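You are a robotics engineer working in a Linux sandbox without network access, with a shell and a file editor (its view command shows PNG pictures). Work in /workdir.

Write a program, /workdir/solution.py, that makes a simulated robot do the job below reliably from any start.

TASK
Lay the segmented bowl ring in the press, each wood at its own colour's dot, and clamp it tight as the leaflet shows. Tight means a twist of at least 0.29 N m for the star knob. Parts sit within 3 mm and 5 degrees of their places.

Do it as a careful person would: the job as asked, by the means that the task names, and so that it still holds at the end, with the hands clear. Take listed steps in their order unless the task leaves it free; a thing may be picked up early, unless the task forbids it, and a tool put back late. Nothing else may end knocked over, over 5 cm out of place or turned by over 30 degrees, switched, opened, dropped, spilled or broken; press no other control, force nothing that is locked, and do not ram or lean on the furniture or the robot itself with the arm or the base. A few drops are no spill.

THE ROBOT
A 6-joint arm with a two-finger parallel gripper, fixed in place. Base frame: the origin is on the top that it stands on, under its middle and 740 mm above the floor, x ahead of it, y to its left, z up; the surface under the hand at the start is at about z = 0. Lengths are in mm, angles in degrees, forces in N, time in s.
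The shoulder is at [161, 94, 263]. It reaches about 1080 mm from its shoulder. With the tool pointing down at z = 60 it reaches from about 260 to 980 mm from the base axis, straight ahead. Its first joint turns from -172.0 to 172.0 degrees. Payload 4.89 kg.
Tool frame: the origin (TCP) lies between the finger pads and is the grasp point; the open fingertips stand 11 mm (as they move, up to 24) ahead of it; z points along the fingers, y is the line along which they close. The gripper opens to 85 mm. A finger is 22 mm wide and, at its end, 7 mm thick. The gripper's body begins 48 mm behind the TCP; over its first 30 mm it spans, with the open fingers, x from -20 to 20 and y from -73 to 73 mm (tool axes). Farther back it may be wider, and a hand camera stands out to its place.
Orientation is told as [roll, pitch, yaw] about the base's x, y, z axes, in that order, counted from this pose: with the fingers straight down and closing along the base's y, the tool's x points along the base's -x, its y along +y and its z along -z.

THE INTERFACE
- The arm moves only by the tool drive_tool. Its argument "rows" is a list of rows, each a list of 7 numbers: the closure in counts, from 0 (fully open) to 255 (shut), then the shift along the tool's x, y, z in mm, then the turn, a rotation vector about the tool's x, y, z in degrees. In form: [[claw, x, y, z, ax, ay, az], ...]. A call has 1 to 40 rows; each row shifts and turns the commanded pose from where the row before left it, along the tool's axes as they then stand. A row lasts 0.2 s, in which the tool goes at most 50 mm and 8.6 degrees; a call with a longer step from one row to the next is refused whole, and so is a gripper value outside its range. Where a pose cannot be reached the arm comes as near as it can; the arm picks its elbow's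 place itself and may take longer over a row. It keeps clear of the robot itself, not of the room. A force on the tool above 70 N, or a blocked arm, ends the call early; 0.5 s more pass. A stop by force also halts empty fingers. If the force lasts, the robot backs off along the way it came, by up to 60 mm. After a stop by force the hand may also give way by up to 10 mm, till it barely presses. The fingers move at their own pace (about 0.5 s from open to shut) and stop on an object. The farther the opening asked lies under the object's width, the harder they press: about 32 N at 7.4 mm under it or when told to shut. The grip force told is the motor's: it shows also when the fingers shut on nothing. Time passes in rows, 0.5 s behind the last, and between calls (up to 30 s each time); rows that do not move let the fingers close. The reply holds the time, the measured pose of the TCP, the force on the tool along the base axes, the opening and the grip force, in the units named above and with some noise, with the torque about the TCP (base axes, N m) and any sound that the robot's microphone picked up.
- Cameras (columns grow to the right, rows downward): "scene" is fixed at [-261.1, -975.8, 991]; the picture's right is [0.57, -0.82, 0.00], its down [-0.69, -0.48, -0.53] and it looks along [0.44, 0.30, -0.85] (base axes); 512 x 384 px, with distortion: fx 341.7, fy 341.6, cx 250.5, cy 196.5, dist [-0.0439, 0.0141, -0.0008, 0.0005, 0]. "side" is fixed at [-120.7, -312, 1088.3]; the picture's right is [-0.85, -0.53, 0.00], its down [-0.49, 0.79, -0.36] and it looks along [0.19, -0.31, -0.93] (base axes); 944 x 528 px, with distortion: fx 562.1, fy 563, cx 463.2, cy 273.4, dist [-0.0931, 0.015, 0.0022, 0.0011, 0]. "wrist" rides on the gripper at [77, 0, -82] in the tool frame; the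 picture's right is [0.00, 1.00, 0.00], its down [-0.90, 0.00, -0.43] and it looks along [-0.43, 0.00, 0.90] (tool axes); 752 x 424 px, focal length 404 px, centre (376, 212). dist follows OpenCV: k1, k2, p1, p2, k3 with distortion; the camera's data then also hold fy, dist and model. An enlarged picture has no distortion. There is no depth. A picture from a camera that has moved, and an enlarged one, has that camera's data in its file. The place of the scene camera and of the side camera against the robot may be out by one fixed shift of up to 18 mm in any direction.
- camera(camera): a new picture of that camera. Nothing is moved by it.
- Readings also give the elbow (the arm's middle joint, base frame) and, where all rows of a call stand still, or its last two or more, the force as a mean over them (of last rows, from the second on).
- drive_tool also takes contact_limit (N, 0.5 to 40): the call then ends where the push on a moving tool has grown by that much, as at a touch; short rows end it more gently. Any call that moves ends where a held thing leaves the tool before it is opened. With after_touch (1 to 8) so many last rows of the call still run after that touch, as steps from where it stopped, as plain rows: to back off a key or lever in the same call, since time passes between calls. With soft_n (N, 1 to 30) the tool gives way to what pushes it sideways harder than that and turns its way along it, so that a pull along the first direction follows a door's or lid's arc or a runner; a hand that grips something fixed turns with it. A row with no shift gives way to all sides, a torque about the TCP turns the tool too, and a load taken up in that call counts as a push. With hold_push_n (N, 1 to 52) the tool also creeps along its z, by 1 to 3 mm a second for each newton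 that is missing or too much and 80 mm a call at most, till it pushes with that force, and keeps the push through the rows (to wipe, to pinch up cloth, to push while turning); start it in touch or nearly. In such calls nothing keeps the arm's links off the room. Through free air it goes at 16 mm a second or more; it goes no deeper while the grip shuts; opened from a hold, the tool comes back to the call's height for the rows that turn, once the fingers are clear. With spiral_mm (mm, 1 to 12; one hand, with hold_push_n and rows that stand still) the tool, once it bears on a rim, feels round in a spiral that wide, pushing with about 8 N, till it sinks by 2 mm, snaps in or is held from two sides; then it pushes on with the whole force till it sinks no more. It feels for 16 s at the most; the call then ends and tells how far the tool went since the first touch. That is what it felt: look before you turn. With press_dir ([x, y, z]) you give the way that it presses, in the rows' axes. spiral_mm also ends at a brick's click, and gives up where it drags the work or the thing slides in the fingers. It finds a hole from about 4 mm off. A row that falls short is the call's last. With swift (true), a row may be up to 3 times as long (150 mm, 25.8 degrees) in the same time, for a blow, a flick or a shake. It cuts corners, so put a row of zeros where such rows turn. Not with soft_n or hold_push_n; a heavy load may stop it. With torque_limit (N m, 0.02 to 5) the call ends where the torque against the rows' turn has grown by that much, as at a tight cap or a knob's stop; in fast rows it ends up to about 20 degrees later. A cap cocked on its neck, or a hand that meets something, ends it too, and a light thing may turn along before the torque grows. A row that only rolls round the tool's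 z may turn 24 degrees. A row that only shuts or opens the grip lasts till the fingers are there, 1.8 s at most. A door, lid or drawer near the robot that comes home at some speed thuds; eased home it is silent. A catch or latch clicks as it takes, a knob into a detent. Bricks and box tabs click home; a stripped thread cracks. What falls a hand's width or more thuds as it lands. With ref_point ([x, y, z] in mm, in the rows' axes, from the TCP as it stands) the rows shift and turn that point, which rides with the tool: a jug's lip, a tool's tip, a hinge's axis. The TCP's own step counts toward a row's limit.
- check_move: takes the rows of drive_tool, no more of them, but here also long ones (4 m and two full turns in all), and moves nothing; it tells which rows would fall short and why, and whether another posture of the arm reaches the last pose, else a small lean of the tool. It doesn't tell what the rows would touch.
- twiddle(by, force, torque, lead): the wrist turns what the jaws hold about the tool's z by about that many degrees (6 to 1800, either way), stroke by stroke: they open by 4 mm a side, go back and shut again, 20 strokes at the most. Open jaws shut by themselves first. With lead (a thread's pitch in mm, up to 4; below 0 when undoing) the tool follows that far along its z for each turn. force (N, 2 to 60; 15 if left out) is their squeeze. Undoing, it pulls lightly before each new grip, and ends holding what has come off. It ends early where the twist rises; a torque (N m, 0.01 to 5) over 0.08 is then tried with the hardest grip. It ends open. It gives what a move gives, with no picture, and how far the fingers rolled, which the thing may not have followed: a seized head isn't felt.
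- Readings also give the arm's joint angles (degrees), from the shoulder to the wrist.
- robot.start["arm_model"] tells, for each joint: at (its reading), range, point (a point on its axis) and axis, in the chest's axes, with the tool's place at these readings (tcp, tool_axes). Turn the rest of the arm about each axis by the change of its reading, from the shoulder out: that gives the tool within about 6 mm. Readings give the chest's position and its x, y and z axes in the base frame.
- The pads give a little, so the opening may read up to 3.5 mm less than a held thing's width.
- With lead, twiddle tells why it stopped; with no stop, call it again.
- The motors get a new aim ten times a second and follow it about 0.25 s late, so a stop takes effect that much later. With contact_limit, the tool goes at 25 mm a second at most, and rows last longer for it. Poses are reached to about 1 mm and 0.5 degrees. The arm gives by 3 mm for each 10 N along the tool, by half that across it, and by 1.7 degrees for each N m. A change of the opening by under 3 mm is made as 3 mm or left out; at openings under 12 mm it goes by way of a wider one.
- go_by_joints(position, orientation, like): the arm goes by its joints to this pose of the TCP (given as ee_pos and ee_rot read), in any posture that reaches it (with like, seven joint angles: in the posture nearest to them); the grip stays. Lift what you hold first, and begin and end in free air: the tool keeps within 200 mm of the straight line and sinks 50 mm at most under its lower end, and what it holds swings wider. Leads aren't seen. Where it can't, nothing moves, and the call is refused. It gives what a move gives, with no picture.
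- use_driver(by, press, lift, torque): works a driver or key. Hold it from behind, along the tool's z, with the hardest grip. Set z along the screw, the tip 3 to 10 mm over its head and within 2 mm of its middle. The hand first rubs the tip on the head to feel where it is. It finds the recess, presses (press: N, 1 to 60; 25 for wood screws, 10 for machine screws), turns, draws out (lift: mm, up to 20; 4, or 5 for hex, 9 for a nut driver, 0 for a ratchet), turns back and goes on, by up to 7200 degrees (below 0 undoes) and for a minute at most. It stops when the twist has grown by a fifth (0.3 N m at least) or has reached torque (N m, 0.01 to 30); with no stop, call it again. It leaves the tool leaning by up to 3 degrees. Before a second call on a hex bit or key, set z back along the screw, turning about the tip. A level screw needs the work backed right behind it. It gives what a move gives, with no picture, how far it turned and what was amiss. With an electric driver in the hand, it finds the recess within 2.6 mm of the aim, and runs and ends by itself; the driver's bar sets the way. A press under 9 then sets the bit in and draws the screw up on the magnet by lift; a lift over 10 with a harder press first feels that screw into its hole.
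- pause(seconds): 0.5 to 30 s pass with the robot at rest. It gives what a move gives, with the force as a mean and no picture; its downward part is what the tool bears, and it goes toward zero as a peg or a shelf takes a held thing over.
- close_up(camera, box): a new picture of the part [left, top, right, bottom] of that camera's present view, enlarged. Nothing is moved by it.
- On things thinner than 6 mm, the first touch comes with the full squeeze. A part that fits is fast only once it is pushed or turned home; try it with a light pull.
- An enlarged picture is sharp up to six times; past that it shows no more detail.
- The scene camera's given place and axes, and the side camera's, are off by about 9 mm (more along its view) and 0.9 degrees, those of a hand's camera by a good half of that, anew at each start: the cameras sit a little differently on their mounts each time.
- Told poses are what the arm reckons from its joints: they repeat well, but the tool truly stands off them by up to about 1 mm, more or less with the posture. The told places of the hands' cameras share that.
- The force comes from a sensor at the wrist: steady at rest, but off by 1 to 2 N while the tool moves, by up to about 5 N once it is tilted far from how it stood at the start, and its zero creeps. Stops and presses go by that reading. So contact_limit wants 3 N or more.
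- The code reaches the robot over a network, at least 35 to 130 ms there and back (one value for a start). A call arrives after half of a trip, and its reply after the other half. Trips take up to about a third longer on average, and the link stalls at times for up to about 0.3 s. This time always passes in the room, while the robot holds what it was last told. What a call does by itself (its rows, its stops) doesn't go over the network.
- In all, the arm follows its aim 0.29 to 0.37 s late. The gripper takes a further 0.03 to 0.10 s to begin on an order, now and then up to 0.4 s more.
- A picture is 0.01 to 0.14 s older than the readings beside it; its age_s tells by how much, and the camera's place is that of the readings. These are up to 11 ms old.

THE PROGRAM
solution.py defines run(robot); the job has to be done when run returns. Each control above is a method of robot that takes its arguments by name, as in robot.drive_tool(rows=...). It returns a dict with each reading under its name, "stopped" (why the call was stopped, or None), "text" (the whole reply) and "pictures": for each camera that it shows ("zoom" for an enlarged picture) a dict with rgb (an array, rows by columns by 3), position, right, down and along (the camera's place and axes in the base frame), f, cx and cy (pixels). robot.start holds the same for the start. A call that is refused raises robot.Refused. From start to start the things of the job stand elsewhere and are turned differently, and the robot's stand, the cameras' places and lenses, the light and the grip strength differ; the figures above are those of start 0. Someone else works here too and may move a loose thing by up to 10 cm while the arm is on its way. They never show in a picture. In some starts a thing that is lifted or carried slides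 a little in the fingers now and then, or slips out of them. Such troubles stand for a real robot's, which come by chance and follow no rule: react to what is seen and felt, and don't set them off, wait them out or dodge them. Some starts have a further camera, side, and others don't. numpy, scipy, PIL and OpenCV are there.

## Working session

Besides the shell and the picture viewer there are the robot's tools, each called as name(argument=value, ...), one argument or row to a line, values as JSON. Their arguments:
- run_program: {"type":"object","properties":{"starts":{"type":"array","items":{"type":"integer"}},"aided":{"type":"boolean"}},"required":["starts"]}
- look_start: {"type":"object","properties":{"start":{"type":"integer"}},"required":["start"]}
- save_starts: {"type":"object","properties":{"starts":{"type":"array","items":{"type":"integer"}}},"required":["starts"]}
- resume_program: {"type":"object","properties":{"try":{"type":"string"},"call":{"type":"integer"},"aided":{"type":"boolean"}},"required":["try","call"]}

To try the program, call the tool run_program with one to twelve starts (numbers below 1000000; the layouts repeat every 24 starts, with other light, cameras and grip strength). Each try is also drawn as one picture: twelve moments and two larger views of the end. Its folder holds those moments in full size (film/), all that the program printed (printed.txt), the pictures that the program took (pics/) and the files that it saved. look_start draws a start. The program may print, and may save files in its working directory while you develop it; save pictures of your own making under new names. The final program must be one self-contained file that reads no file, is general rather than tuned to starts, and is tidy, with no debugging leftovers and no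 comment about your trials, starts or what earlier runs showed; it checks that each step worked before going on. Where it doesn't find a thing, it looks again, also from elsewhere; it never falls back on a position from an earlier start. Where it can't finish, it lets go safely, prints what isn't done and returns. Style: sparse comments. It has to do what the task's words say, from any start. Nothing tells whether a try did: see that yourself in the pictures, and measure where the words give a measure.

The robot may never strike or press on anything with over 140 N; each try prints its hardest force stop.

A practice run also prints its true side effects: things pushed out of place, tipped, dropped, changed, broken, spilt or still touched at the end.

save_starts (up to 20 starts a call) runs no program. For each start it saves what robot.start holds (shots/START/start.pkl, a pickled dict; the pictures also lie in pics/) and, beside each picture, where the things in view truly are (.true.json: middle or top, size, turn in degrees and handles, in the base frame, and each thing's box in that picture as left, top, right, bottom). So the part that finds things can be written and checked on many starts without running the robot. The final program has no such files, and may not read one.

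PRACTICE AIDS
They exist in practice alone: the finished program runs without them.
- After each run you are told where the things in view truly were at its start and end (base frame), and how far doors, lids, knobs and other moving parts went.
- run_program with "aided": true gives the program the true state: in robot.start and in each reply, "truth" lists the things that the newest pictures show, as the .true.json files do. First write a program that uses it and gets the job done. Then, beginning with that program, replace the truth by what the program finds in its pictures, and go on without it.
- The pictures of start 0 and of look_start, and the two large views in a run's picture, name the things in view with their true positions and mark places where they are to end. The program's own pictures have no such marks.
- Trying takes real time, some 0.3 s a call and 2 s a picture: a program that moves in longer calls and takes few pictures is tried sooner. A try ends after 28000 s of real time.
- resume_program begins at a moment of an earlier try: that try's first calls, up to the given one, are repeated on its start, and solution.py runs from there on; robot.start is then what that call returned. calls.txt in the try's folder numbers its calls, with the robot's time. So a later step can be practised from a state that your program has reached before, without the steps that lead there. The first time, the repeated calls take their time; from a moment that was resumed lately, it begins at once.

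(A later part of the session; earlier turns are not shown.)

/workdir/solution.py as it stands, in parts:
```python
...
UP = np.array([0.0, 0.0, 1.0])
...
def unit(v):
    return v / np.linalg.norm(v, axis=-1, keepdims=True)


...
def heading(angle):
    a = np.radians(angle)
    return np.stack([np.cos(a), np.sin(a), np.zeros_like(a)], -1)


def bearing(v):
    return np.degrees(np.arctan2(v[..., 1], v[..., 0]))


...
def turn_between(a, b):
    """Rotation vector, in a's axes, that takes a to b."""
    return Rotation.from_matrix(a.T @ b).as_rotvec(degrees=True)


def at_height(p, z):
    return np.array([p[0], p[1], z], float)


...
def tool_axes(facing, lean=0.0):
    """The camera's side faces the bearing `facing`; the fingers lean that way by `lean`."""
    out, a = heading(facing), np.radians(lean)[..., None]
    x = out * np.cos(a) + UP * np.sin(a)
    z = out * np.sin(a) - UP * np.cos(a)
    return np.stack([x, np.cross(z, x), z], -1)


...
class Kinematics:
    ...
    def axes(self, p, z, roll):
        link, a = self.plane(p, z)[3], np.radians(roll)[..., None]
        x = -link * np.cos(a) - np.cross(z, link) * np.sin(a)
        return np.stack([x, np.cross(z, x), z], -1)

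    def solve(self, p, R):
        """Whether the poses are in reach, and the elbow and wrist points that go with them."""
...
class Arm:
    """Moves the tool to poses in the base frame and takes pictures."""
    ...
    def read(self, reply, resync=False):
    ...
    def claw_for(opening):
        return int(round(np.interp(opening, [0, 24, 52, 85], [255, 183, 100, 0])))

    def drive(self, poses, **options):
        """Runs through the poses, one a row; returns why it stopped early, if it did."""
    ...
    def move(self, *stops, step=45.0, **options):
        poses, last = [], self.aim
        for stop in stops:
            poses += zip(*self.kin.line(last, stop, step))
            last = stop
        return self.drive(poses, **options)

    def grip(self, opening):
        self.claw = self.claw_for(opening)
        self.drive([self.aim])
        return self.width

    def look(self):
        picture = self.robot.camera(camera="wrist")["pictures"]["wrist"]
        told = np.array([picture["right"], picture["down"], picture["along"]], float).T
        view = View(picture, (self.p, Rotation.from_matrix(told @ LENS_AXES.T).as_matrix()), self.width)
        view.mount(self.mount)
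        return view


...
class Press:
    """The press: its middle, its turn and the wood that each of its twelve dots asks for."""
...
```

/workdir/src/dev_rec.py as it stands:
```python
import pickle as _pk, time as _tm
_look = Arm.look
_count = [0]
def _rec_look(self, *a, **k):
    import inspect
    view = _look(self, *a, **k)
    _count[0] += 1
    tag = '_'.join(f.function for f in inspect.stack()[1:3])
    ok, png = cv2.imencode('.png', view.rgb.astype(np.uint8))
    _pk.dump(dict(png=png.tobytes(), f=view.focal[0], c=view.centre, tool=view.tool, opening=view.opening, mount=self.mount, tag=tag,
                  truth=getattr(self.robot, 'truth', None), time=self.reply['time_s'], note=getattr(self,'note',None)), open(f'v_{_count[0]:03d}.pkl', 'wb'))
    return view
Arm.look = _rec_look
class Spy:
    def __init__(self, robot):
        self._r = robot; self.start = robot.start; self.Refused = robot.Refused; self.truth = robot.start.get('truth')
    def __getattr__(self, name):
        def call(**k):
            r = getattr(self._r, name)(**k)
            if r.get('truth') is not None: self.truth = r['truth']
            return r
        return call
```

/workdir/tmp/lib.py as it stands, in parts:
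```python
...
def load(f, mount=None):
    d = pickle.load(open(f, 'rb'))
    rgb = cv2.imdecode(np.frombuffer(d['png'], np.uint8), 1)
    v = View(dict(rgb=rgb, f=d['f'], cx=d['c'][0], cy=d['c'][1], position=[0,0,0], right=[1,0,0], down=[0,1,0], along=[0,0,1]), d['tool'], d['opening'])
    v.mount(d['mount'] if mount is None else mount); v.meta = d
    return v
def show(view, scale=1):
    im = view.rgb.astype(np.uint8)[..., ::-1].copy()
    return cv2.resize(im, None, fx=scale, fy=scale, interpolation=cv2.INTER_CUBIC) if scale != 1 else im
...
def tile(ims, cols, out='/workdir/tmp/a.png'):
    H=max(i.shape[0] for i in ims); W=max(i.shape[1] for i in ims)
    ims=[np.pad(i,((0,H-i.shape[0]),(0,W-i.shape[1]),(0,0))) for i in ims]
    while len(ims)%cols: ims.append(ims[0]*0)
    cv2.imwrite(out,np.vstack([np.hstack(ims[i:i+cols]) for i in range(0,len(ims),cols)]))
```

```bash
cd /workdir && grep -v "^\[{" runs/010_start24/printed.txt | cut -c1-700 | head -32; cd tmp; cat > t3.py <<'EOF'
from lib import *
ims=[]
for f in sorted(glob.glob('/workdir/runs/010_start24/v_*.pkl'))[:11]:
    v=load(f); n=v.meta['note']
    im=show(v,0.66); cv2.putText(im,str(n),(4,14),0,0.5,(0,255,255),1); ims.append(im)
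tile(ims,3)
EOF
python t3.py
```

```text
  err [-0.64 -0.17 -0.18] [-0.2   0.28  0.  ]
  err [-0.64 -0.07 -0.58] [-0.1   0.18  0.  ]
pressure disc w 44.8 44.8 [-0.2  0.  -1.1]
  STOP stopped in row 24: the force on the tool [ 249.9 -539.9   77.3] [-0.3  0.2 -0.7]
  err [-0.48  0.65 -0.02] [0.   0.   0.02]
  err [-0.48  0.65 -0.02] [0.   0.   0.02]
steel collar w 0.0 0.0 [0.  0.4 0.6]
  STOP stopped in row 6: the force on the tool  [ 250.  -539.1  125.7] [0.2 0.2 1.3]
  spiral  [-84.5, 24.9, 0.0, 111.0, 136.3, 90.0, -0.3] elbow: [83.7, -177.9, 648.0] joints allow a turn about the tool's z of: [170.0, -170.0] the tool went since the first touch: [-2.9, 1.2, 0.0] chest position: [-0.1, 0.0, 263.0] chest axes: [[1.0, 0.0, 0.0001], [0.0, 1.0, -0.0002], [-0.0001, 0.0002, 1.0]] [ 246.9 -537.8  125.4]
  STOP stopped in row 3: the force on the tool  [ 247.  -536.5  125.7] [ 0.3 -0.1  1.7]
  STOP fell short [ 108.3 -241.9  128.7] [0.3 0.4 0.6]
  STOP fell short [ 108.3 -242.   128.8] [0.4 0.2 0.8]
  STOP fell short [ 108.3 -242.   128.8] [0.3 0.5 0.3]
  err [ 0.68  0.51 -0.24] [-0.1  -0.02  0.02]
  err [ 0.58  0.51 -0.24] [-0.1  -0.02  0.02]
star knob w 0.0 0.0 [0.2 0.5 0.7]
  STOP stopped in row 6: the force on the tool  [ 250.4 -539.8  125.7] [0.3 0.1 1.7]
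  spiral s: [-83.7, 25.3, 0.0, 110.2, 135.4, 90.1, 0.5] elbow: [86.9, -180.1, 647.0] joints allow a turn about the tool's z of: [170.0, -170.0] the tool went since the first touch: [3.6, 1.6, 0.0] chest position: [-0.1, 0.0, 263.0] chest axes: [[1.0, 0.0, 0.0001], [0.0, 1.0, -0.0001], [-0.0001, 0.0001, 1.0]] [ 254.1 -538.2  125.5]
  STOP stopped in row 2: the force on the tool  [ 254.1 -538.2  125.6] [0.1 0.3 1.3]
the jaws are shut, and hold nothing time_s: 320.6 | ee_pos: [255.5, -538.1, 125.5] | ee_rot: [-0.1, 0.0, -84.2] | wrist_force: [0.1, 0.6, 0.6] | mean force: [0.02, 0.43, 0.78] | torque: [-0.1, 0.02, 0.0] | grip_width: 0.0 | gripper_force: 32.4 | joint angles: [-83.5, 25.4, 0.0, 110.1, 135.4, 90.1, 0.7] | elbow: [87.8, -180.0, 647.0] | chest position: [-0.1, 0.0, 263.0] | chest axes: [[1.0, 0.0, 0.0], [0.0, 1.0, 0.0], [0.0, 0.0, 1.0]] | fingers rolled: 0.0 | strokes: 0 | stopped: the jaws are shut, and hold nothing ['stopped', 'text', 'time_s', 'ee_pos', 'ee_rot', 'wrist_force', 'mean force', 'torque', 'grip_width', 'gripper_force', 'joint angles', 'elbow', 'chest position', 'chest axes', 'fi
```

View /workdir/tmp/a.png

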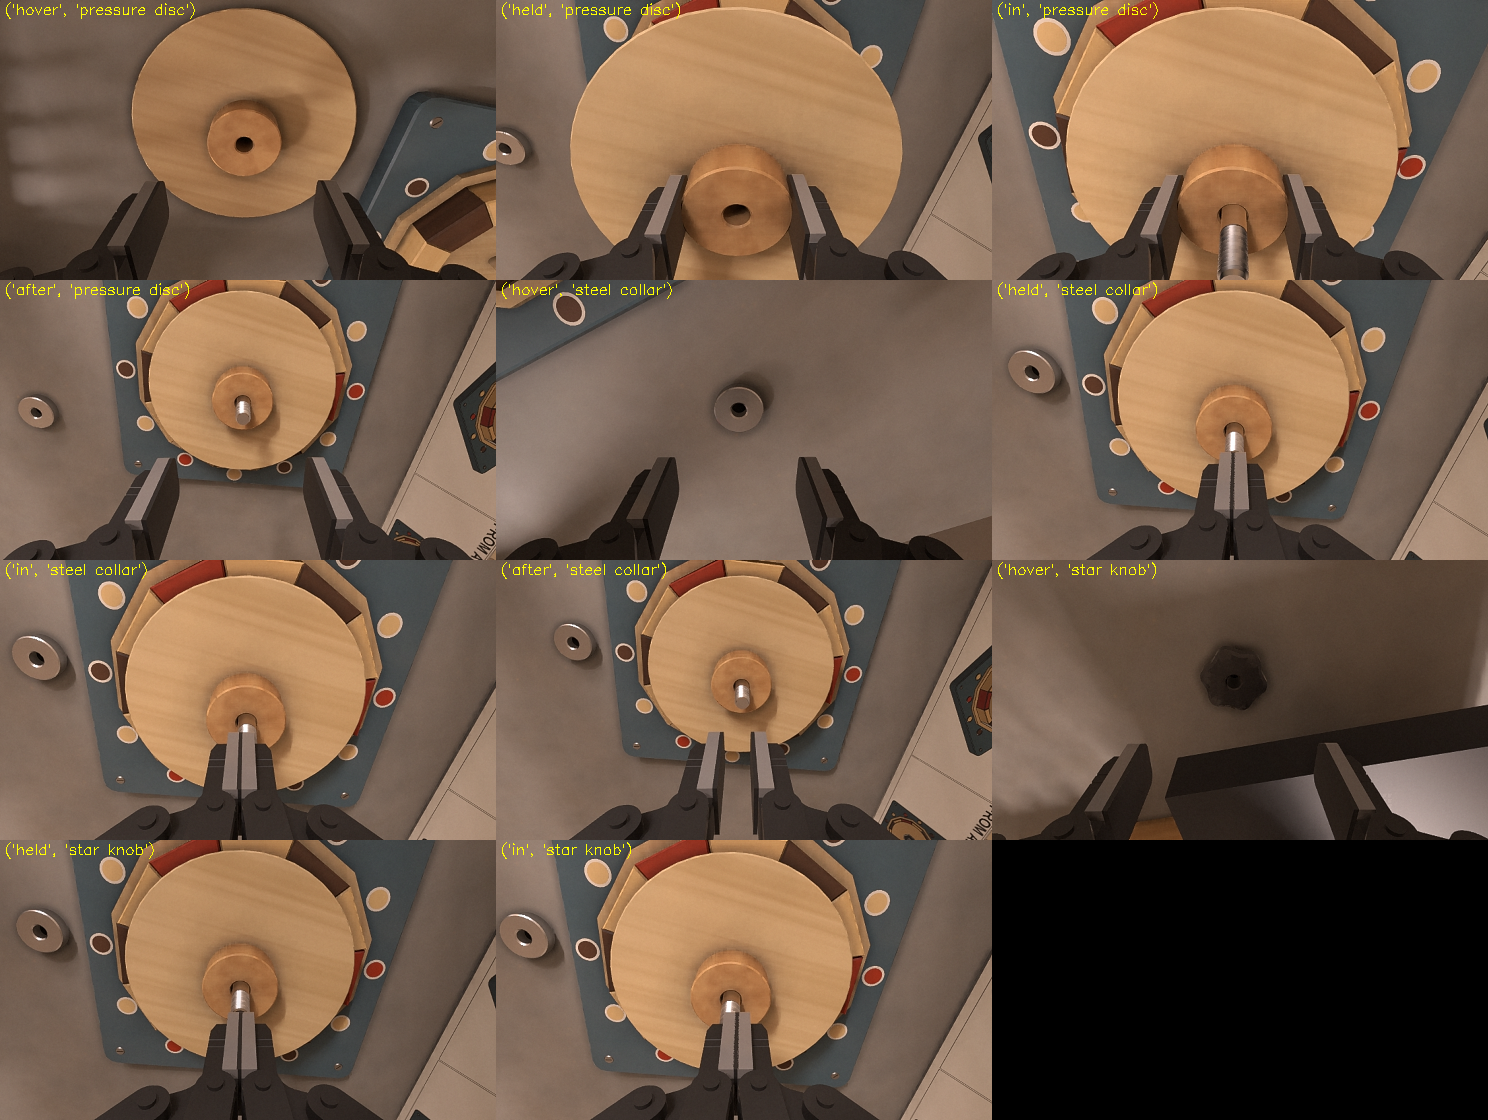

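```bash
cd /workdir && cat > src/dev_try3.py <<'EOF'
def run(robot):
    arm = Arm(robot); kin = arm.kin
    print(robot.start['arm_model'])
    def check(stops):
        rows, last = [], arm.aim
        for p, R in stops:
            rows.append([0, *(last[1].T @ (p - last[0])).tolist(), *turn_between(last[1], R).tolist()]); last = (p, R)
        return robot.check_move(rows=rows)
    p0 = np.array([250., -400, 250]); arm.move((p0, kin.axes(p0, -UP, np.array(0.))))
    for xy in ((109, -242), (109, -280), (210, -95), (250, -150), (0, -300), (-60, -400)):
        for lean in (0, 15, 30):
            res = []
            for roll in (-165, -90, 0, 90, 165):
                p = at_height(xy, 28); z = unit(-UP - np.tan(np.radians(lean)) * heading(bearing(p - kin.root)))
                R = kin.axes(p, z, np.array(float(roll)))
                mid = (p0, kin.axes(p0, -UP, np.array(roll * 1.)))
                r = check([mid, (p - 150 * z, R), (p, R)])
                t = r['text'].replace('\n', ' ')
                res.append('ok' if 'every row' in t else t[:230])
            print(xy, lean, kin.solve(p, R)[0], kin.solve(p, R)[1].round(0).tolist())
            for x in sorted(set(res)): print('    ', [i for i, y in enumerate(res) if y == x], x)
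EOF
cat src/[a-d]_*.py src/dev_try3.py > solution.py
```

```text
(no output)
```

run_program(
  starts=[24],
  aided=true,
)

```text
start 24: the program ran to its end; ended at 10 s after 91 calls; force stops 0; side effects: none; picture: runs/011_start24/film.png
truly, at the start (base frame, mm): maple segment middle [205.0, -798.0, 11.0], turned 91.0 degrees; walnut segment middle [71.0, -793.0, 11.0], turned 58.0 degrees; maple segment middle [336.0, -869.0, 11.0], turned -129.0 degrees; padauk segment middle [398.0, -715.0, 11.0], turned 105.0 degrees; maple segment middle [271.0, -719.0, 11.0], turned -178.0 degrees; walnut segment middle [284.0, -807.0, 11.0], turned 71.0 degrees; maple segment middle [389.0, -798.0, 11.0], turned -158.0 degrees; padauk segment middle [87.0, -716.0, 11.0], turned -65.0 degrees; maple segment middle [184.0, -731.0, 11.0], turned -90.0 degrees; walnut segment middle [29.0, -858.0, 11.0], turned -34.0 degrees; maple segment middle [473.0, -935.0, 11.0], turned -59.0 degrees; padauk segment middle [200.0, -970.0, 11.0], turned -156.0 degrees; pressure disc middle [322.0, -314.0, 16.0], turned 84.0 degrees; steel collar middle [45.0, -597.0, 5.0], turned 79.0 degrees; star knob middle [109.0, -242.0, 12.0], turned -113.0 degrees; green pencil middle [289.0, -65.0, 86.0], turned 90.0 degrees
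truly, at the end (base frame, mm): maple segment middle [205.0, -798.0, 11.0], turned 91.0 degrees; walnut segment middle [71.0, -793.0, 11.0], turned 58.0 degrees; maple segment middle [336.0, -869.0, 11.0], turned -129.0 degrees; padauk segment middle [398.0, -715.0, 11.0], turned 105.0 degrees; maple segment middle [271.0, -719.0, 11.0], turned -178.0 degrees; walnut segment middle [284.0, -807.0, 11.0], turned 71.0 degrees; maple segment middle [389.0, -798.0, 11.0], turned -158.0 degrees; padauk segment middle [87.0, -716.0, 11.0], turned -65.0 degrees; maple segment middle [184.0, -731.0, 11.0], turned -90.0 degrees; walnut segment middle [29.0, -858.0, 11.0], turned -34.0 degrees; maple segment middle [473.0, -935.0, 11.0], turned -59.0 degrees; padauk segment middle [200.0, -970.0, 11.0], turned -156.0 degrees; pressure disc middle [322.0, -314.0, 16.0], turned 84.0 degrees; steel collar middle [45.0, -597.0, 5.0], turned 79.0 degrees; star knob middle [109.0, -242.0, 12.0], turned -113.0 degrees; drying block middle [270.0, -65.0, 25.0], turned -90.0 degrees
ot's body; short by 145.0 mm and 20.0 degrees; no clear posture reaches the last pose from here; it does with the tool turned by [17.0, 24.0, 0.0] degrees about the base
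     [0] would fall short: row 2, 3 (row 2: the arm would meet the robot's body; short by 145.0 mm and 20.0 degrees; no clear posture reaches the last pose from here; it does with the tool turned by [3.0, 30.0, 0.0] degrees about the base 
     [4] would fall short: row 2, 3 (row 2: the arm would meet the robot's body; short by 145.0 mm and 20.0 degrees; no clear posture reaches the last pose from here; it does with the tool turned by [5.0, 14.0, 0.0] degrees about the base 
(-60, -400) 15 True [[-40.0, -168.0, 640.0], [-132.0, -310.0, 287.0], [-25.0, -379.0, 287.0], [-78.0, -460.0, 262.0]]
     [4] would fall short: row 2, 3 (row 2: the arm would meet the robot's body; short by 74.0 mm and 9.0 degrees; another posture of the arm reaches the last pose)
     [0] would fall short: row 2, 3 (row 2: the arm would meet the robot's body; short by 74.0 mm and 9.0 degrees; no clear posture reaches the last pose from here; it does with the tool turned by [1.0, 29.0, 8.0] degrees about the base ax
     [1, 2, 3] would fall short: row 2, 3 (row 2: the arm would meet the robot's body; short by 74.0 mm and 9.0 degrees; no clear posture reaches the last pose from here; it does with the tool turned by [16.0, 24.0, 7.0] degrees about the base a
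(-60, -400) 30 True [[-53.0, -200.0, 621.0], [-158.0, -376.0, 286.0], [-50.0, -441.0, 286.0], [-95.0, -516.0, 238.0]]
     [4] would fall short: row 2, 3 (row 2: the arm would meet the robot's body; short by 99.0 mm and 13.0 degrees; no clear posture reaches the last pose from here; it does with the tool turned by [-12.0, -6.0, -6.0] degrees about the bas
     [0] would fall short: row 2, 3 (row 2: the arm would meet the robot's body; short by 99.0 mm and 13.0 degrees; no clear posture reaches the last pose from here; it does with the tool turned by [-20.0, -18.0, -13.0] degrees about the b
     [1, 2] would fall short: row 2, 3 (row 2: the arm would meet the robot's body; short by 99.0 mm and 13.0 degrees; no clear posture reaches the last pose from here; it does with the tool turned by [14.0, 22.0, 15.0] degrees about the base
     [3] would fall short: row 2, 3 (row 2: the arm would meet the robot's body; short by 99.0 mm and 13.0 degrees; no clear posture reaches the last pose from here; it does with the tool turned by [26.0, -14.0, -3.0] degrees about the bas
```

```bash
cd /workdir && cut -c1-260 runs/011_start24/printed.txt | head -70; head -1 runs/011_start24/printed.txt
```

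```text
{'at': [-76.34, -4.41, 0.0, 109.75, 105.3, 90.01, -76.41], 'range': [[-170.0, 170.0], [-95.0, 112.0], [0.0, 0.0], [2.0, 164.0], [-66.0, 273.0], [-170.0, 170.0], [-175.0, 175.0]], 'point': [[60.0, 0.0, 0.0], [194.1, 32.6, 0.0], [194.1, 32.6, 0.0], [59.1, 33.4, 
(109, -242) 0 False [[10.0, -146.0, 659.0], [27.0, -103.0, 270.0], [145.0, -149.0, 270.0], [109.0, -242.0, 270.0]]
     [0, 1, 3] would fall short: row 3 (row 3: the arm would meet the robot's body; short by 104.0 mm and 0.0 degrees; no clear posture reaches the last pose from here)
     [4] would fall short: row 3 (row 3: the arm would meet the robot's body; short by 104.0 mm and 0.0 degrees; no clear posture reaches the last pose from here; it does with the tool turned by [2.0, 15.0, 0.0] degrees about the base axes
     [2] would fall short: row 3 (row 3: the arm would meet the robot's body; short by 104.0 mm and 0.0 degrees; no clear posture reaches the last pose from here; it does with the tool turned by [28.0, 12.0, 0.0] degrees about the base axe
(109, -242) 15 True [[38.0, -115.0, 672.0], [22.0, -178.0, 285.0], [145.0, -209.0, 285.0], [121.0, -303.0, 262.0]]
     [2, 4] ok
     [0] would fall short: row 3 (row 3: the arm would meet the robot's body; short by 29.0 mm and 0.0 degrees; no clear posture reaches the last pose from here; it does with the tool turned by [7.0, 13.0, 3.0] degrees about the base axes)
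     [1, 3] would fall short: row 3 (row 3: the arm would meet the robot's body; short by 79.0 mm and 0.0 degrees; no clear posture reaches the last pose from here)
(109, -242) 30 True [[42.0, -146.0, 662.0], [23.0, -252.0, 285.0], [148.0, -274.0, 285.0], [133.0, -361.0, 238.0]]
     [0, 2, 4] ok
     [3] would fall short: row 3 (row 3: the arm would meet the robot's body; short by 51.0 mm and 0.0 degrees; no clear posture reaches the last pose from here)
     [1] would fall short: row 3 (row 3: the arm would meet the robot's body; short by 53.0 mm and 0.0 degrees; no clear posture reaches the last pose from here)
(109, -280) 0 False [[21.0, -141.0, 662.0], [20.0, -145.0, 270.0], [140.0, -185.0, 270.0], [109.0, -280.0, 270.0]]
     [0, 2, 4] ok
     [3] would fall short: row 3 (row 3: the arm would meet the robot's body; short by 44.0 mm and 0.0 degrees; no clear posture reaches the last pose from here; it does with the tool turned by [28.0, -9.0, 0.0] degrees about the base axes
     [1] would fall short: row 3 (row 3: the arm would meet the robot's body; short by 45.0 mm and 0.0 degrees; no clear posture reaches the last pose from here; it does with the tool turned by [27.0, 14.0, 0.0] degrees about the base axes
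(109, -280) 15 True [[38.0, -130.0, 667.0], [17.0, -219.0, 286.0], [141.0, -247.0, 286.0], [120.0, -342.0, 262.0]]
     [0, 1, 2, 3, 4] ok
(109, -280) 30 True [[40.0, -163.0, 655.0], [19.0, -292.0, 285.0], [144.0, -313.0, 285.0], [130.0, -399.0, 238.0]]
     [0, 1, 2, 3, 4] ok
(210, -95) 0 False [[126.0, -386.0, 429.0], [69.0, -15.0, 270.0], [195.0, 4.0, 270.0], [210.0, -95.0, 270.0]]
     [0] would fall short: row 2, 3 (row 2: the arm would meet the robot's body; short by 31.0 mm and 0.0 degrees; no clear posture reaches the last pose from here; it does with the tool turned by [-19.0, 23.0, 0.0] degrees about the base 
     [4] would fall short: row 2, 3 (row 2: the arm would meet the robot's body; short by 31.0 mm and 0.0 degrees; no clear posture reaches the last pose from here; it does with the tool turned by [11.0, 28.0, 0.0] degrees about the base a
     [1] would fall short: row 2, 3 (row 2: the arm would meet the robot's body; short by 47.0 mm and 0.0 degrees; no clear posture reaches the last pose from here; it does with the tool turned by [-12.0, 9.0, 0.0] degrees about the base a
     [3] would fall short: row 2, 3 (row 2: the arm would meet the robot's body; short by 47.0 mm and 0.0 degrees; no clear posture reaches the last pose from here; it does with the tool turned by [15.0, 2.0, 0.0] degrees about the base ax
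     [2] would fall short: row 2, 3 (row 2: the arm would meet the robot's body; short by 63.0 mm and 0.0 degrees; no clear posture reaches the last pose from here; it does with the tool turned by [-5.0, 30.0, 0.0] degrees about the base a
(210, -95) 15 False [[108.0, -91.0, 675.0], [107.0, -90.0, 283.0], [224.0, -39.0, 283.0], [263.0, -129.0, 262.0]]
     [0] would fall short: row 3 (row 3: the arm would meet the robot's body; short by 71.0 mm and 0.0 degrees; no clear posture reaches the last pose from here; it does with the tool turned by [-12.0, 8.0, 4.0] degrees about the base axes
     [2] would fall short: row 3 (row 3: the arm would meet the robot's body; short by 71.0 mm and 0.0 degrees; no clear posture reaches the last pose from here; it does with the tool turned by [5.0, 14.0, 1.0] degrees about the base axes)
     [1, 3, 4] would fall short: row 3 (row 3: the arm would meet the robot's body; short by 73.0 mm and 0.0 degrees; another posture of the arm reaches the last pose)
(210, -95) 30 True [[127.0, -99.0, 671.0], [158.0, -149.0, 283.0], [266.0, -84.0, 283.0], [312.0, -160.0, 238.0]]
     [0, 1, 2, 3, 4] ok
(250, -150) 0 False [[115.0, -147.0, 658.0], [98.0, -94.0, 270.0], [219.0, -55.0, 270.0], [250.0, -150.0, 270.0]]
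     [0, 4] would fall short: row 3 (row 3: the arm would meet the robot's body; short by 108.0 mm and 0.0 degrees; another posture of the arm reaches the last pose)
     [1, 3] would fall short: row 3 (row 3: the arm would meet the robot's body; short by 109.0 mm and 0.0 degrees; another posture of the arm reaches the last pose)
     [2] would fall short: row 3 (row 3: the arm would meet the robot's body; short by 109.0 mm and 0.0 degrees; no clear posture reaches the last pose from here; it does with the tool turned by [7.0, 13.0, 0.0] degrees about the base axes
(250, -150) 15 True [[116.0, -100.0, 672.0], [143.0, -156.0, 285.0], [257.0, -101.0, 285.0], [299.0, -189.0, 262.0]]
     [0, 1, 2, 3, 4] ok
(250, -150) 30 True [[139.0, -122.0, 663.0], [191.0, -212.0, 285.0], [301.0, -149.0, 285.0], [345.0, -225.0, 238.0]]
     [0, 1, 2, 3, 4] ok
(0, -300) 0 True [[-25.0, -123.0, 661.0], [-40.0, -144.0, 270.0], [61.0, -220.0, 270.0], [0.0, -300.0, 270.0]]
     [1, 3] would fall short: row 2, 3 (row 2: the arm would meet the robot's body; short by 100.0 mm and 16.0 degrees; no clear posture reaches the last pose from here; it does with the tool turned by [-4.0, 30.0, 0.0] degrees about the base
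     [4] would fall short: row 2, 3 (row 2: the arm would meet the robot's body; short by 100.0 mm and 16.0 degrees; no clear posture reaches the last pose from here; it does with the tool turned by [11.0, 28.0, 0.0] degrees about the base
     [2] would fall short: row 2, 3 (row 2: the arm would meet the robot's body; short by 100.0 mm and 16.0 degrees; no clear posture reaches the last pose from here; it does with the tool turned by [18.0, 24.0, 0.0] degrees about the base
     [0] would fall short: row 2, 3 (row 2: the arm would meet the robot's body; short by 100.0 mm and 16.0 degrees; no clear posture reaches the last pose from here; it does with the tool turned by [4.0, 30.0, 0.0] degrees about the base 
(0, -300) 15 True [[-11.0, -123.0, 664.0], [-67.0, -211.0, 286.0], [40.0, -280.0, 286.0], [-12.0, -361.0, 262.0]]
     [1, 3] would fall short: row 2, 3 (row 2: the arm would meet the robot's body; short by 96.0 mm and 15.0 degrees; no clear posture reaches the last pose from here; it does with the tool turned by [-7.0, 28.0, 7.0] degrees about the base 
     [0] would fall short: row 2, 3 (row 2: the arm would meet the robot's body; short by 96.0 mm and 15.0 degrees; no clear posture reaches the last pose from here; it does with the tool turned by [1.0, 29.0, 8.0] degrees about the base a
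     [2] would fall short: row 2, 3 (row 2: the arm would meet the robot's body; short by 96.0 mm and 15.0 degrees; no clear posture reaches the last pose from here; it does with the tool turned by [16.0, 25.0, 7.0] degrees about the base 
     [4] would fall short: row 2, 3 (row 2: the arm would meet the robot's body; short by 96.0 mm and 15.0 degrees; no clear posture reaches the last pose from here; it does with the tool turned by [4.0, 14.0, 4.0] degrees about the base a
(0, -300) 30 True [[-20.0, -155.0, 651.0], [-91.0, -280.0, 286.0], [20.0, -342.0, 286.0], [-24.0, -419.0, 238.0]]
     [4] would fall short: row 2, 3 (row 2: the arm would meet the robot's body; short by 22.0 mm and 4.0 degrees; another posture of the arm reaches the last pose)
     [1, 3] would fall short: row 2, 3 (row 2: the arm would meet the robot's body; short by 22.0 mm and 4.0 degrees; no clear posture reaches the last pose from here; it does with the tool turned by [-10.0, 25.0, 13.0] degrees about the base
     [0] would fall short: row 2, 3 (row 2: the arm would meet the robot's body; short by 22.0 mm and 4.0 degrees; no clear posture reaches the last pose from here; it does with the tool turned by [-2.0, 26.0, 15.0] degrees about the base 
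     [2] would fall short: row 2, 3 (row 2: the arm would meet the robot's body; short by 22.0 mm and 4.0 degrees; no clear posture reaches the last pose from here; it does with the tool turned by [13.0, 23.0, 14.0] degrees about the base 
(-60, -400) 0 True [[-41.0, -154.0, 646.0], [-106.0, -245.0, 270.0], [-2.0, -318.0, 270.0], [-60.0, -400.0, 270.0]]
     [1, 2, 3] would fall short: row 2, 3 (row 2: the arm would meet the robot's body; short by 145.0 mm and 20.0 degrees; no clear posture reaches the last pose from here; it does with the tool turned by [17.0, 24.0, 0.0] degrees about the base
     [0] would fall short: row 2, 3 (row 2: the arm would meet the robot's body; short by 145.0 mm and 20.0 degrees; no clear posture reaches the last pose from here; it does with the tool turned by [3.0, 30.0, 0.0] degrees about the base 
     [4] would fall short: row 2, 3 (row 2: the arm would meet the robot's body; short by 145.0 mm and 20.0 degrees; no clear posture reaches the last pose from here; it does with the tool turned by [5.0, 14.0, 0.0] degrees about the base 
(-60, -400) 15 True [[-40.0, -168.0, 640.0], [-132.0, -310.0, 287.0], [-25.0, -379.0, 287.0], [-78.0, -460.0, 262.0]]
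     [4] would fall short: row 2, 3 (row 2: the arm would meet the robot's body; short by 74.0 mm and 9.0 degrees; another posture of the arm reaches the last pose)
     [0] would fall short: row 2, 3 (row 2: the arm would meet the robot's body; short by 74.0 mm and 9.0 degrees; no clear posture reaches the last pose from here; it does with the tool turned by [1.0, 29.0, 8.0] degrees about the base ax
     [1, 2, 3] would fall short: row 2, 3 (row 2: the arm would meet the robot's body; short by 74.0 mm and 9.0 degrees; no clear posture reaches the last pose from here; it does with the tool turned by [16.0, 24.0, 7.0] degrees about the base a
(-60, -400) 30 True [[-53.0, -200.0, 621.0], [-158.0, -376.0, 286.0], [-50.0, -441.0, 286.0], [-95.0, -516.0, 238.0]]
     [4] would fall short: row 2, 3 (row 2: the arm would meet the robot's body; short by 99.0 mm and 13.0 degrees; no clear posture reaches the last pose from here; it does with the tool turned by [-12.0, -6.0, -6.0] degrees about the bas
     [0] would fall short: row 2, 3 (row 2: the arm would meet the robot's body; short by 99.0 mm and 13.0 degrees; no clear posture reaches the last pose from here; it does with the tool turned by [-20.0, -18.0, -13.0] degrees about the b
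     [1, 2] would fall short: row 2, 3 (row 2: the arm would meet the robot's body; short by 99.0 mm and 13.0 degrees; no clear posture reaches the last pose from here; it does with the tool turned by [14.0, 22.0, 15.0] degrees about the base
     [3] would fall short: row 2, 3 (row 2: the arm would meet the robot's body; short by 99.0 mm and 13.0 degrees; no clear posture reaches the last pose from here; it does with the tool turned by [26.0, -14.0, -3.0] degrees about the bas
{'at': [-76.34, -4.41, 0.0, 109.75, 105.3, 90.01, -76.41], 'range': [[-170.0, 170.0], [-95.0, 112.0], [0.0, 0.0], [2.0, 164.0], [-66.0, 273.0], [-170.0, 170.0], [-175.0, 175.0]], 'point': [[60.0, 0.0, 0.0], [194.1, 32.6, 0.0], [194.1, 32.6, 0.0], [59.1, 33.4, 423.8], [148.4, -333.9, 320.1], [271.8, -303.9, 320.1], [295.4, -401.0, 220.0]], 'axis': [[0.0, 0.0, 1.0], [0.9717, 0.2362, 0.0], [0.0, 0.0, 0.0], [0.9717, 0.2362, 0.0], [-0.9717, -0.2362, 0.0], [-0.2362, 0.9717, 0.0007], [-0.0003, 0.0006, -1.0]], 'slides': [False, False, False, False, False, False, False], 'tcp': [295.3, -401.0, 78.0], 'tool_axes': [[-1.0, -0.0012, 0.0003], [-0.0012, 1.0, 0.0006], [-0.0003, 0.0006, -1.0]]}
```

```bash
cd /workdir && grep -n "" runs/010_start24/calls.txt | sed -n 128,152p | cut -c1-60 | tr '\n' ';'; cat > src/dev_try2.py <<'EOF'
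def run(robot):
    robot = Spy(robot)
    things, pv, mount, am, chest = _pk.load(open('/workdir/runs/009_start24/known.pkl', 'rb'))
    st = robot.pause(seconds=0.5); st['arm_model'] = am; st['chest position'] = chest; robot.start = st
    arm = Arm(robot); kin = arm.kin; arm.mount = mount
    press = Press.__new__(Press); vars(press).update(pv)
    def go(*stops, **k):
        r = arm.move(*stops, **k)
        if r: print('  STOP', r[:40], arm.p.round(1), arm.force)
        return r
    down = lambda a: tool_axes(np.array(float(a)), np.array(0.0))
    p = np.array([109., -242, 33]); z = unit(-UP - np.tan(np.radians(20)) * heading(bearing(p - kin.root)))
    R = tool_axes(bearing(z), np.array(20.0))
    arm.claw = arm.claw_for(70)
    go((at_height(arm.aim[0], 170), arm.aim[1]), (p - 150 * z, R), (p - 80 * z, R))
    arm.note = 'tilt hover'; arm.look()
    go((p - 30 * z, R)); go((p, R), step=5, contact_limit=6)
    print('tilt w', arm.grip(0)); arm.note = 'tilt held'; arm.look()
    q = np.array([120., -370, 33])
    go((p + 30 * UP, R), (q + 30 * UP, R)); go((q - 2 * UP, R), step=4, contact_limit=5)
    arm.grip(66); go((q + 70 * UP, R)); arm.look()
    for name, z, opening, base, at in (('steel collar', 26, 54, 72, (92, -538)), ('star knob', 28, 72, 94, None)):
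        t = [t for t in robot.truth if t['name'] == name][0]; print(t)
        p = at_height(t['centre'], z); R = kin.axes(p, -UP, np.array(0.0))
        if 'knob' in name: R = down(t['yaw'] + 60 * round((bearing(R[:, 0]) - t['yaw']) / 60))
        q = at_height(press.centre, z + base); Q = kin.axes(q, -UP, np.array(0.0))
        arm.claw = arm.claw_for(opening)
        go((at_height(arm.aim[0], 170), arm.aim[1]), (at_height(p, 170), R), (at_height(p, 100), R))
        arm.note = ('hover', name); arm.look()
        go((at_height(p, 60), R)); go((p, R), step=5, contact_limit=6)
        w = arm.grip(0)
        go((at_height(p, 170), R), (at_height(q, 170), Q), (at_height(q, z + 108), Q))
        arm.note = ('held', name); arm.look()
        print(name, 'w', w, arm.width, arm.force, arm.p - q)
        r = go((q - 2 * UP, Q), step=3, contact_limit=6)
        arm.note = ('in', name); arm.look()
        print([t for t in robot.truth if t['name'] == name])
        if 'knob' in name:
            for i in range(8):
                rep = arm.read(robot.twiddle(by=1800, force=15, torque=0.4, lead=1.5), resync=True)
                print({k: v for k, v in rep.items() if k not in ('text', 'truth', 'pictures', 'elbow', 'chest axes', 'chest position')})
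                arm.note = ('twiddled', i); arm.look()
                print([t for t in robot.truth if t['name'] == name])
                if rep['stopped']: break
        else:
            arm.grip(w + 12)
        go((at_height(arm.aim[0], 180), arm.aim[1]))
        arm.note = ('after', name); arm.look()
        if 'collar' in name:
            go((np.array([120., -370, 180]), arm.aim[1])); arm.look()
    robot.close_up(camera='scene', box=[170, 80, 320, 200])
EOF
cat src/[a-d]_*.py src/dev_rec.py src/dev_try2.py > solution.py; tail -4 runs/010_start24/calls.txt
```

```text
128:128 210.1 s drive_tool;129:129 210.2 s camera;130:130 211.8 s drive_tool;131:131 212.7 s drive_tool;132:132 212.7 s camera;133:133 213.8 s pause;134:134 219.8 s drive_tool;135:135 219.8 s camera;136:136 220.8 s drive_tool;137:137 222.6 s drive_tool;138:138 224.3 s drive_tool;139:139 228.2 s drive_tool;140:140 229.4 s drive_tool;141:141 230.6 s drive_tool;142:142 230.6 s camera;143:143 236.4 s drive_tool;144:144 236.4 s camera;145:145 237.6 s drive_tool;146:146 238.9 s drive_tool;147:147 239.0 s camera;148:148 243.6 s drive_tool;149:149 243.7 s camera;150:150 244.6 s drive_tool;151:151 246.7 s drive_tool;152:152 248.0 s drive_tool;179 321.9 s drive_tool
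180 321.9 s camera
181 322.1 s close_up
182 322.2 s close_up
```

resume_program(
  try="010_start24",
  call=152,
  aided=true,
)

```text
start 24: the program ran to its end; ended at 432 s after 44 calls; force stops 2, the hardest at 72 N; side effects: sr knob is still touched; picture: runs/012_start24/film.png
truly, at the start (base frame, mm): maple segment middle [205.0, -798.0, 11.0], turned 91.0 degrees; walnut segment middle [71.0, -793.0, 11.0], turned 58.0 degrees; maple segment middle [336.0, -869.0, 11.0], turned -129.0 degrees; padauk segment middle [398.0, -715.0, 11.0], turned 105.0 degrees; maple segment middle [271.0, -719.0, 11.0], turned -178.0 degrees; walnut segment middle [284.0, -807.0, 11.0], turned 71.0 degrees; maple segment middle [389.0, -798.0, 11.0], turned -158.0 degrees; padauk segment middle [87.0, -716.0, 11.0], turned -65.0 degrees; maple segment middle [184.0, -731.0, 11.0], turned -90.0 degrees; walnut segment middle [29.0, -858.0, 11.0], turned -34.0 degrees; maple segment middle [473.0, -935.0, 11.0], turned -59.0 degrees; padauk segment middle [200.0, -970.0, 11.0], turned -156.0 degrees; pressure disc middle [322.0, -314.0, 16.0], turned 84.0 degrees; steel collar middle [45.0, -597.0, 5.0], turned 79.0 degrees; star knob middle [109.0, -242.0, 12.0], turned -113.0 degrees; green pencil middle [289.0, -65.0, 86.0], turned 90.0 degrees
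truly, at the end (base frame, mm): maple segment middle [187.0, -576.0, 29.0], turned -150.0 degrees; walnut segment middle [177.0, -539.0, 29.0], turned 180.0 degrees; maple segment middle [250.0, -613.0, 29.0], turned -90.0 degrees; padauk segment middle [323.0, -541.0, 29.0], turned 0.0 degrees; walnut segment middle [287.0, -477.0, 29.0], turned 60.0 degrees; maple segment middle [187.0, -503.0, 29.0], turned 150.0 degrees; padauk segment middle [214.0, -476.0, 29.0], turned 119.0 degrees; maple segment middle [314.0, -503.0, 29.0], turned 30.0 degrees; walnut segment middle [288.0, -602.0, 29.0], turned -60.0 degrees; maple segment middle [473.0, -935.0, 11.0], turned -59.0 degrees; padauk segment middle [200.0, -970.0, 11.0], turned -156.0 degrees; pressure disc middle [250.0, -540.0, 56.0], turned 169.0 degrees; steel collar middle [251.0, -540.0, 77.0], turned 84.0 degrees; star knob middle [250.0, -540.0, 95.0], turned 123.0 degrees; segment press leaflet middle [548.0, -633.0, 133.0], turned -91.0 degrees
.0, -538.0, 5.0], 'size': [34.0, 34.0, 10.0], 'yaw': 68.0, 'tilt': 0, 'foot_top_z': [0.0, 10.0]}
  STOP stopped in row 7: the force on the tool  [  90.9 -538.    28.9] [-1.  -0.1  0.5]
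steel collar w 33.3 33.3 [0.5 0.2 0.4] [ 0.97342753  0.38984045 36.4       ]
  STOP stopped in row 13: the force on the tool [ 250.7 -539.7  101. ] [0.2 0.1 1. ]
[{'name': 'steel collar', 'centre': [251.0, -540.0, 77.0], 'size': [34.0, 34.0, 10.0], 'yaw': 84.0, 'tilt': 0, 'foot_top_z': [72.0, 82.0]}]
{'name': 'star knob', 'centre': [119.0, -370.0, 12.0], 'size': [50.0, 50.0, 24.0], 'yaw': -113.0, 'tilt': 0, 'foot_top_z': [0.0, 24.0]}
star knob w 49.9 49.9 [0.3 0.4 0.2] [ 0.37342753 -1.11015955 14.1       ]
[{'name': 'star knob', 'centre': [250.0, -540.0, 104.0], 'size': [50.0, 50.0, 24.0], 'yaw': -85.0, 'tilt': 1, 'foot_top_z': [92.0, 116.0]}]
{'stopped': None, 'time_s': 362.6, 'ee_pos': [250.4, -539.7, 114.9], 'ee_rot': [0.6, -0.6, 126.0], 'wrist_force': [0.0, 0.3, 1.0], 'mean force': [-0.06, 0.31, 0.33], 'torque': [-0.05, 0.0, 0.0], 'grip_width': 73.6, 'gripper_force': 0.1, 'joint angles': [-83.8, 26.5, 0.0, 110.3, 136.7, 90.8, 150.2], 'fingers rolled': 1050.0, 'strokes': 7}
[{'name': 'star knob', 'centre': [250.0, -540.0, 99.0], 'size': [50.0, 50.0, 24.0], 'yaw': -54.0, 'tilt': 0, 'foot_top_z': [87.0, 111.0]}]
{'stopped': None, 'time_s': 429.1, 'ee_pos': [250.1, -539.1, 111.2], 'ee_rot': [0.3, -0.5, 125.8], 'wrist_force': [0.2, 0.4, 0.6], 'mean force': [-0.09, 0.2, 0.46], 'torque': [-0.07, 0.02, -0.01], 'grip_width': 73.6, 'gripper_force': 0.1, 'joint angles': [-83.9, 26.9, 0.0, 110.5, 137.0, 90.6, 150.3], 'fingers rolled': 900.0, 'strokes': 6}
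[{'name': 'star knob', 'centre': [250.0, -540.0, 95.0], 'size': [50.0, 50.0, 24.0], 'yaw': 125.0, 'tilt': 0, 'foot_top_z': [83.0, 107.0]}]
{'stopped': 'the force on the tool passed its limit at 70 N (the readings are from after the stop); the commanded pose is now the measured one', 'time_s': 430.1, 'ee_pos': [250.1, -539.2, 111.6], 'ee_rot': [0.4, -0.5, 125.8], 'wrist_force': [0.2, -0.2, 1.1], 'torque': [-0.02, -0.05, -0.04], 'grip_width': 49.9, 'gripper_force': 39.7, 'joint angles': [-83.9, 26.8, 0.0, 110.5, 137.0, 90.6, 150.3], 'stops so far': '1, the hardest at 70 N', 'fingers rolled': 0.0, 'strokes': 0}
[{'name': 'star knob', 'centre': [250.0, -540.0, 95.0], 'size': [50.0, 50.0, 24.0], 'yaw': 125.0, 'tilt': 0, 'foot_top_z': [83.0, 107.0]}]
  STOP stopped in row 2: the force on the tool  [ 249.  -537.7  120.5] [-0.6 -0.5 -4.2]
```

```bash
cd /workdir && head -5 runs/012_start24/printed.txt | cut -c1-300; cd tmp; cat > t3.py <<'EOF'
from lib import *
ims=[]
for f in sorted(glob.glob('/workdir/runs/012_start24/v_*.pkl')):
    v=load(f); n=v.meta['note']
    im=show(v)[100:424,176:576].copy(); cv2.putText(im,str(n),(4,14),0,0.5,(0,255,255),1); ims.append(im)
print(len(ims))
tile([ims[i] for i in (0,1,3,4,5,6,8,9,10,11,12,14)],4)
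EOF
python t3.py
```

```text
tilt w 49.9
  STOP stopped in row 9: the force on the tool  [ 119.1 -370.1   33.7] [-0.2  0.1  1. ]
{'name': 'steel collar', 'centre': [92.0, -538.0, 5.0], 'size': [34.0, 34.0, 10.0], 'yaw': 68.0, 'tilt': 0, 'foot_top_z': [0.0, 10.0]}
  STOP stopped in row 7: the force on the tool  [  90.9 -538.    28.9] [-1.  -0.1  0.5]
steel collar w 33.3 33.3 [0.5 0.2 0.4] [ 0.97342753  0.38984045 36.4       ]
15
```

View /workdir/tmp/a.png

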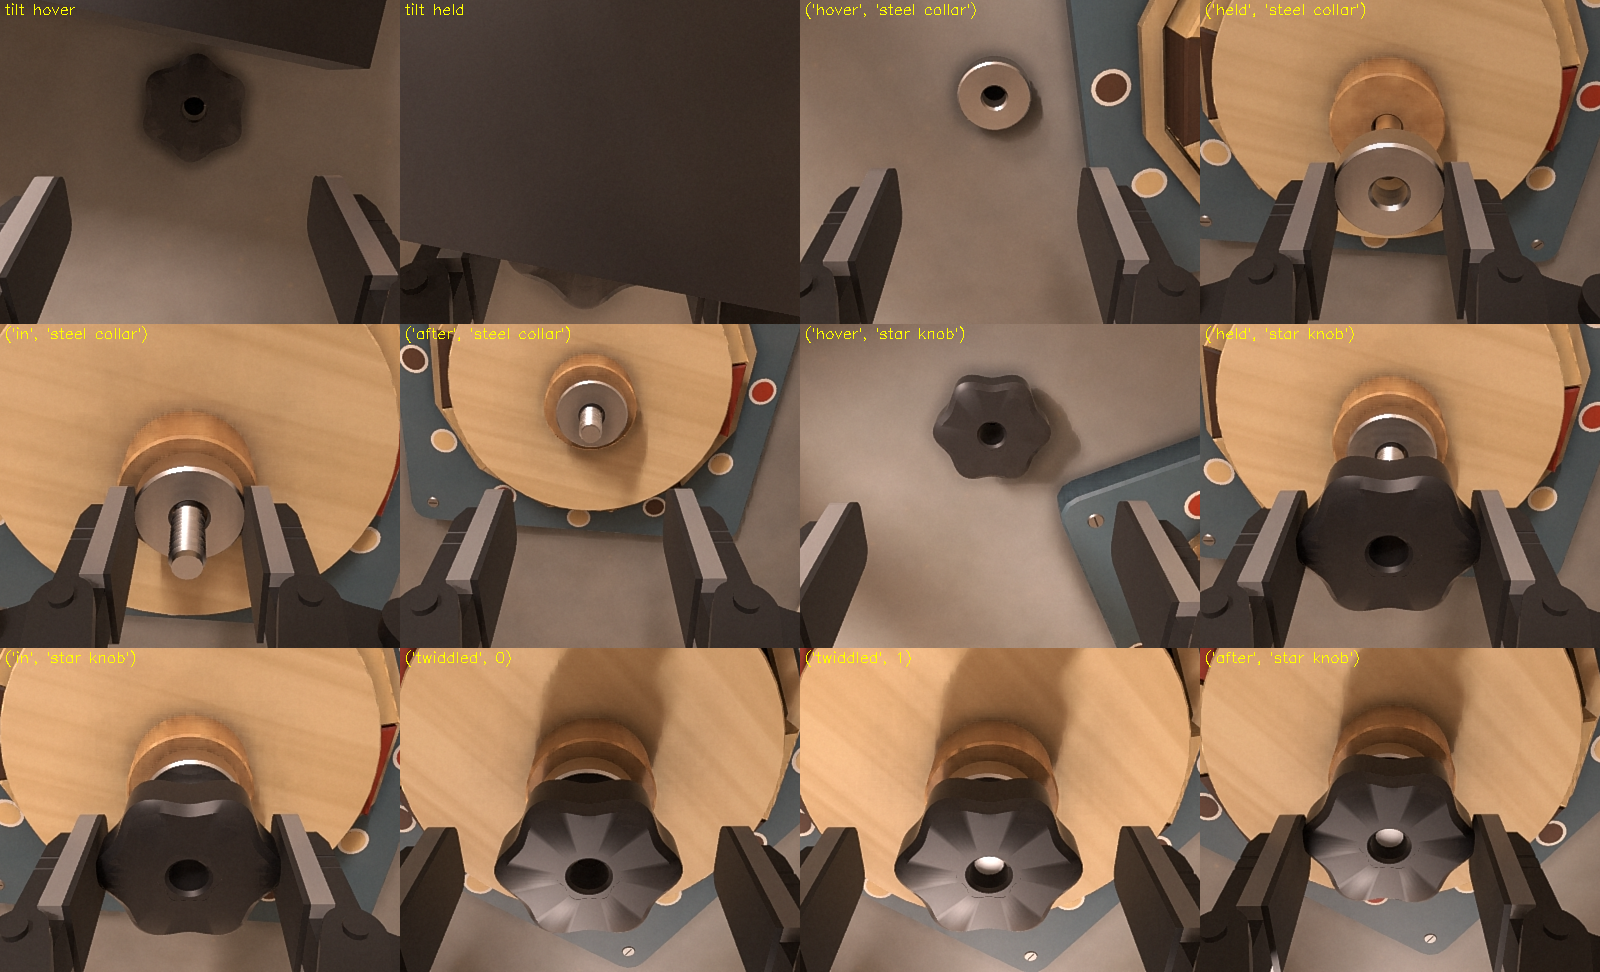

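```bash
cd /workdir && tail -9 runs/012_start24/calls.txt | tr '\n' ';'; cat > src/dev_try2.py <<'EOF'
def run(robot):
    robot = Spy(robot)
    things, pv, mount, am, chest = _pk.load(open('/workdir/runs/009_start24/known.pkl', 'rb'))
    st = robot.drive_tool(rows=[[35,0,0,0,0,0,0]]); st['arm_model'] = am; st['chest position'] = chest; robot.start = st
    arm = Arm(robot); kin = arm.kin; arm.mount = mount
    arm.claw = 35
    def say(tag):
        r = arm.reply
        print(tag, str(r['stopped'])[:50], arm.p.round(1), round(float(kin.roll(arm.p, arm.R)), 1), 'F', r['wrist_force'], 'T', r['torque'], 'w', r['grip_width'], r['gripper_force'])
    p = arm.aim[0]
    def roll_to(a, **k):
        r0 = kin.roll(*arm.aim); n = int(abs(a - r0) / 20) + 1
        return arm.drive([(p, kin.axes(p, -UP, np.array(x))) for x in np.linspace(r0, a, n + 1)[1:]], **k)
    r0 = float(kin.roll(*arm.aim)); print(r0)
    for stroke in range(2):
        arm.grip(60); roll_to(r0 - 300 if r0 > 0 else r0 + 300); say('back')
        arm.grip(52); say('near'); arm.grip(0); say('shut')
        a = float(kin.roll(*arm.aim))
        for i in range(20):
            a += 15 if r0 > 0 else -15
            roll_to(a); say(i)
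            if abs(arm.reply['torque'][2]) > 0.7: break
        else: continue
        break
    arm.grip(60); say('open')
    arm.look(); print([t for t in robot.truth if 'knob' in t['name']])
    arm.move((p + 60 * UP, arm.aim[1]))
EOF
cat src/[a-d]_*.py src/dev_rec.py src/dev_try2.py > solution.py
```

```text
188 362.6 s twiddle;189 362.6 s camera;190 429.1 s twiddle;191 429.1 s camera;192 430.1 s twiddle;193 430.2 s camera;194 431.3 s drive_tool;195 431.4 s camera;196 431.5 s close_up;
```

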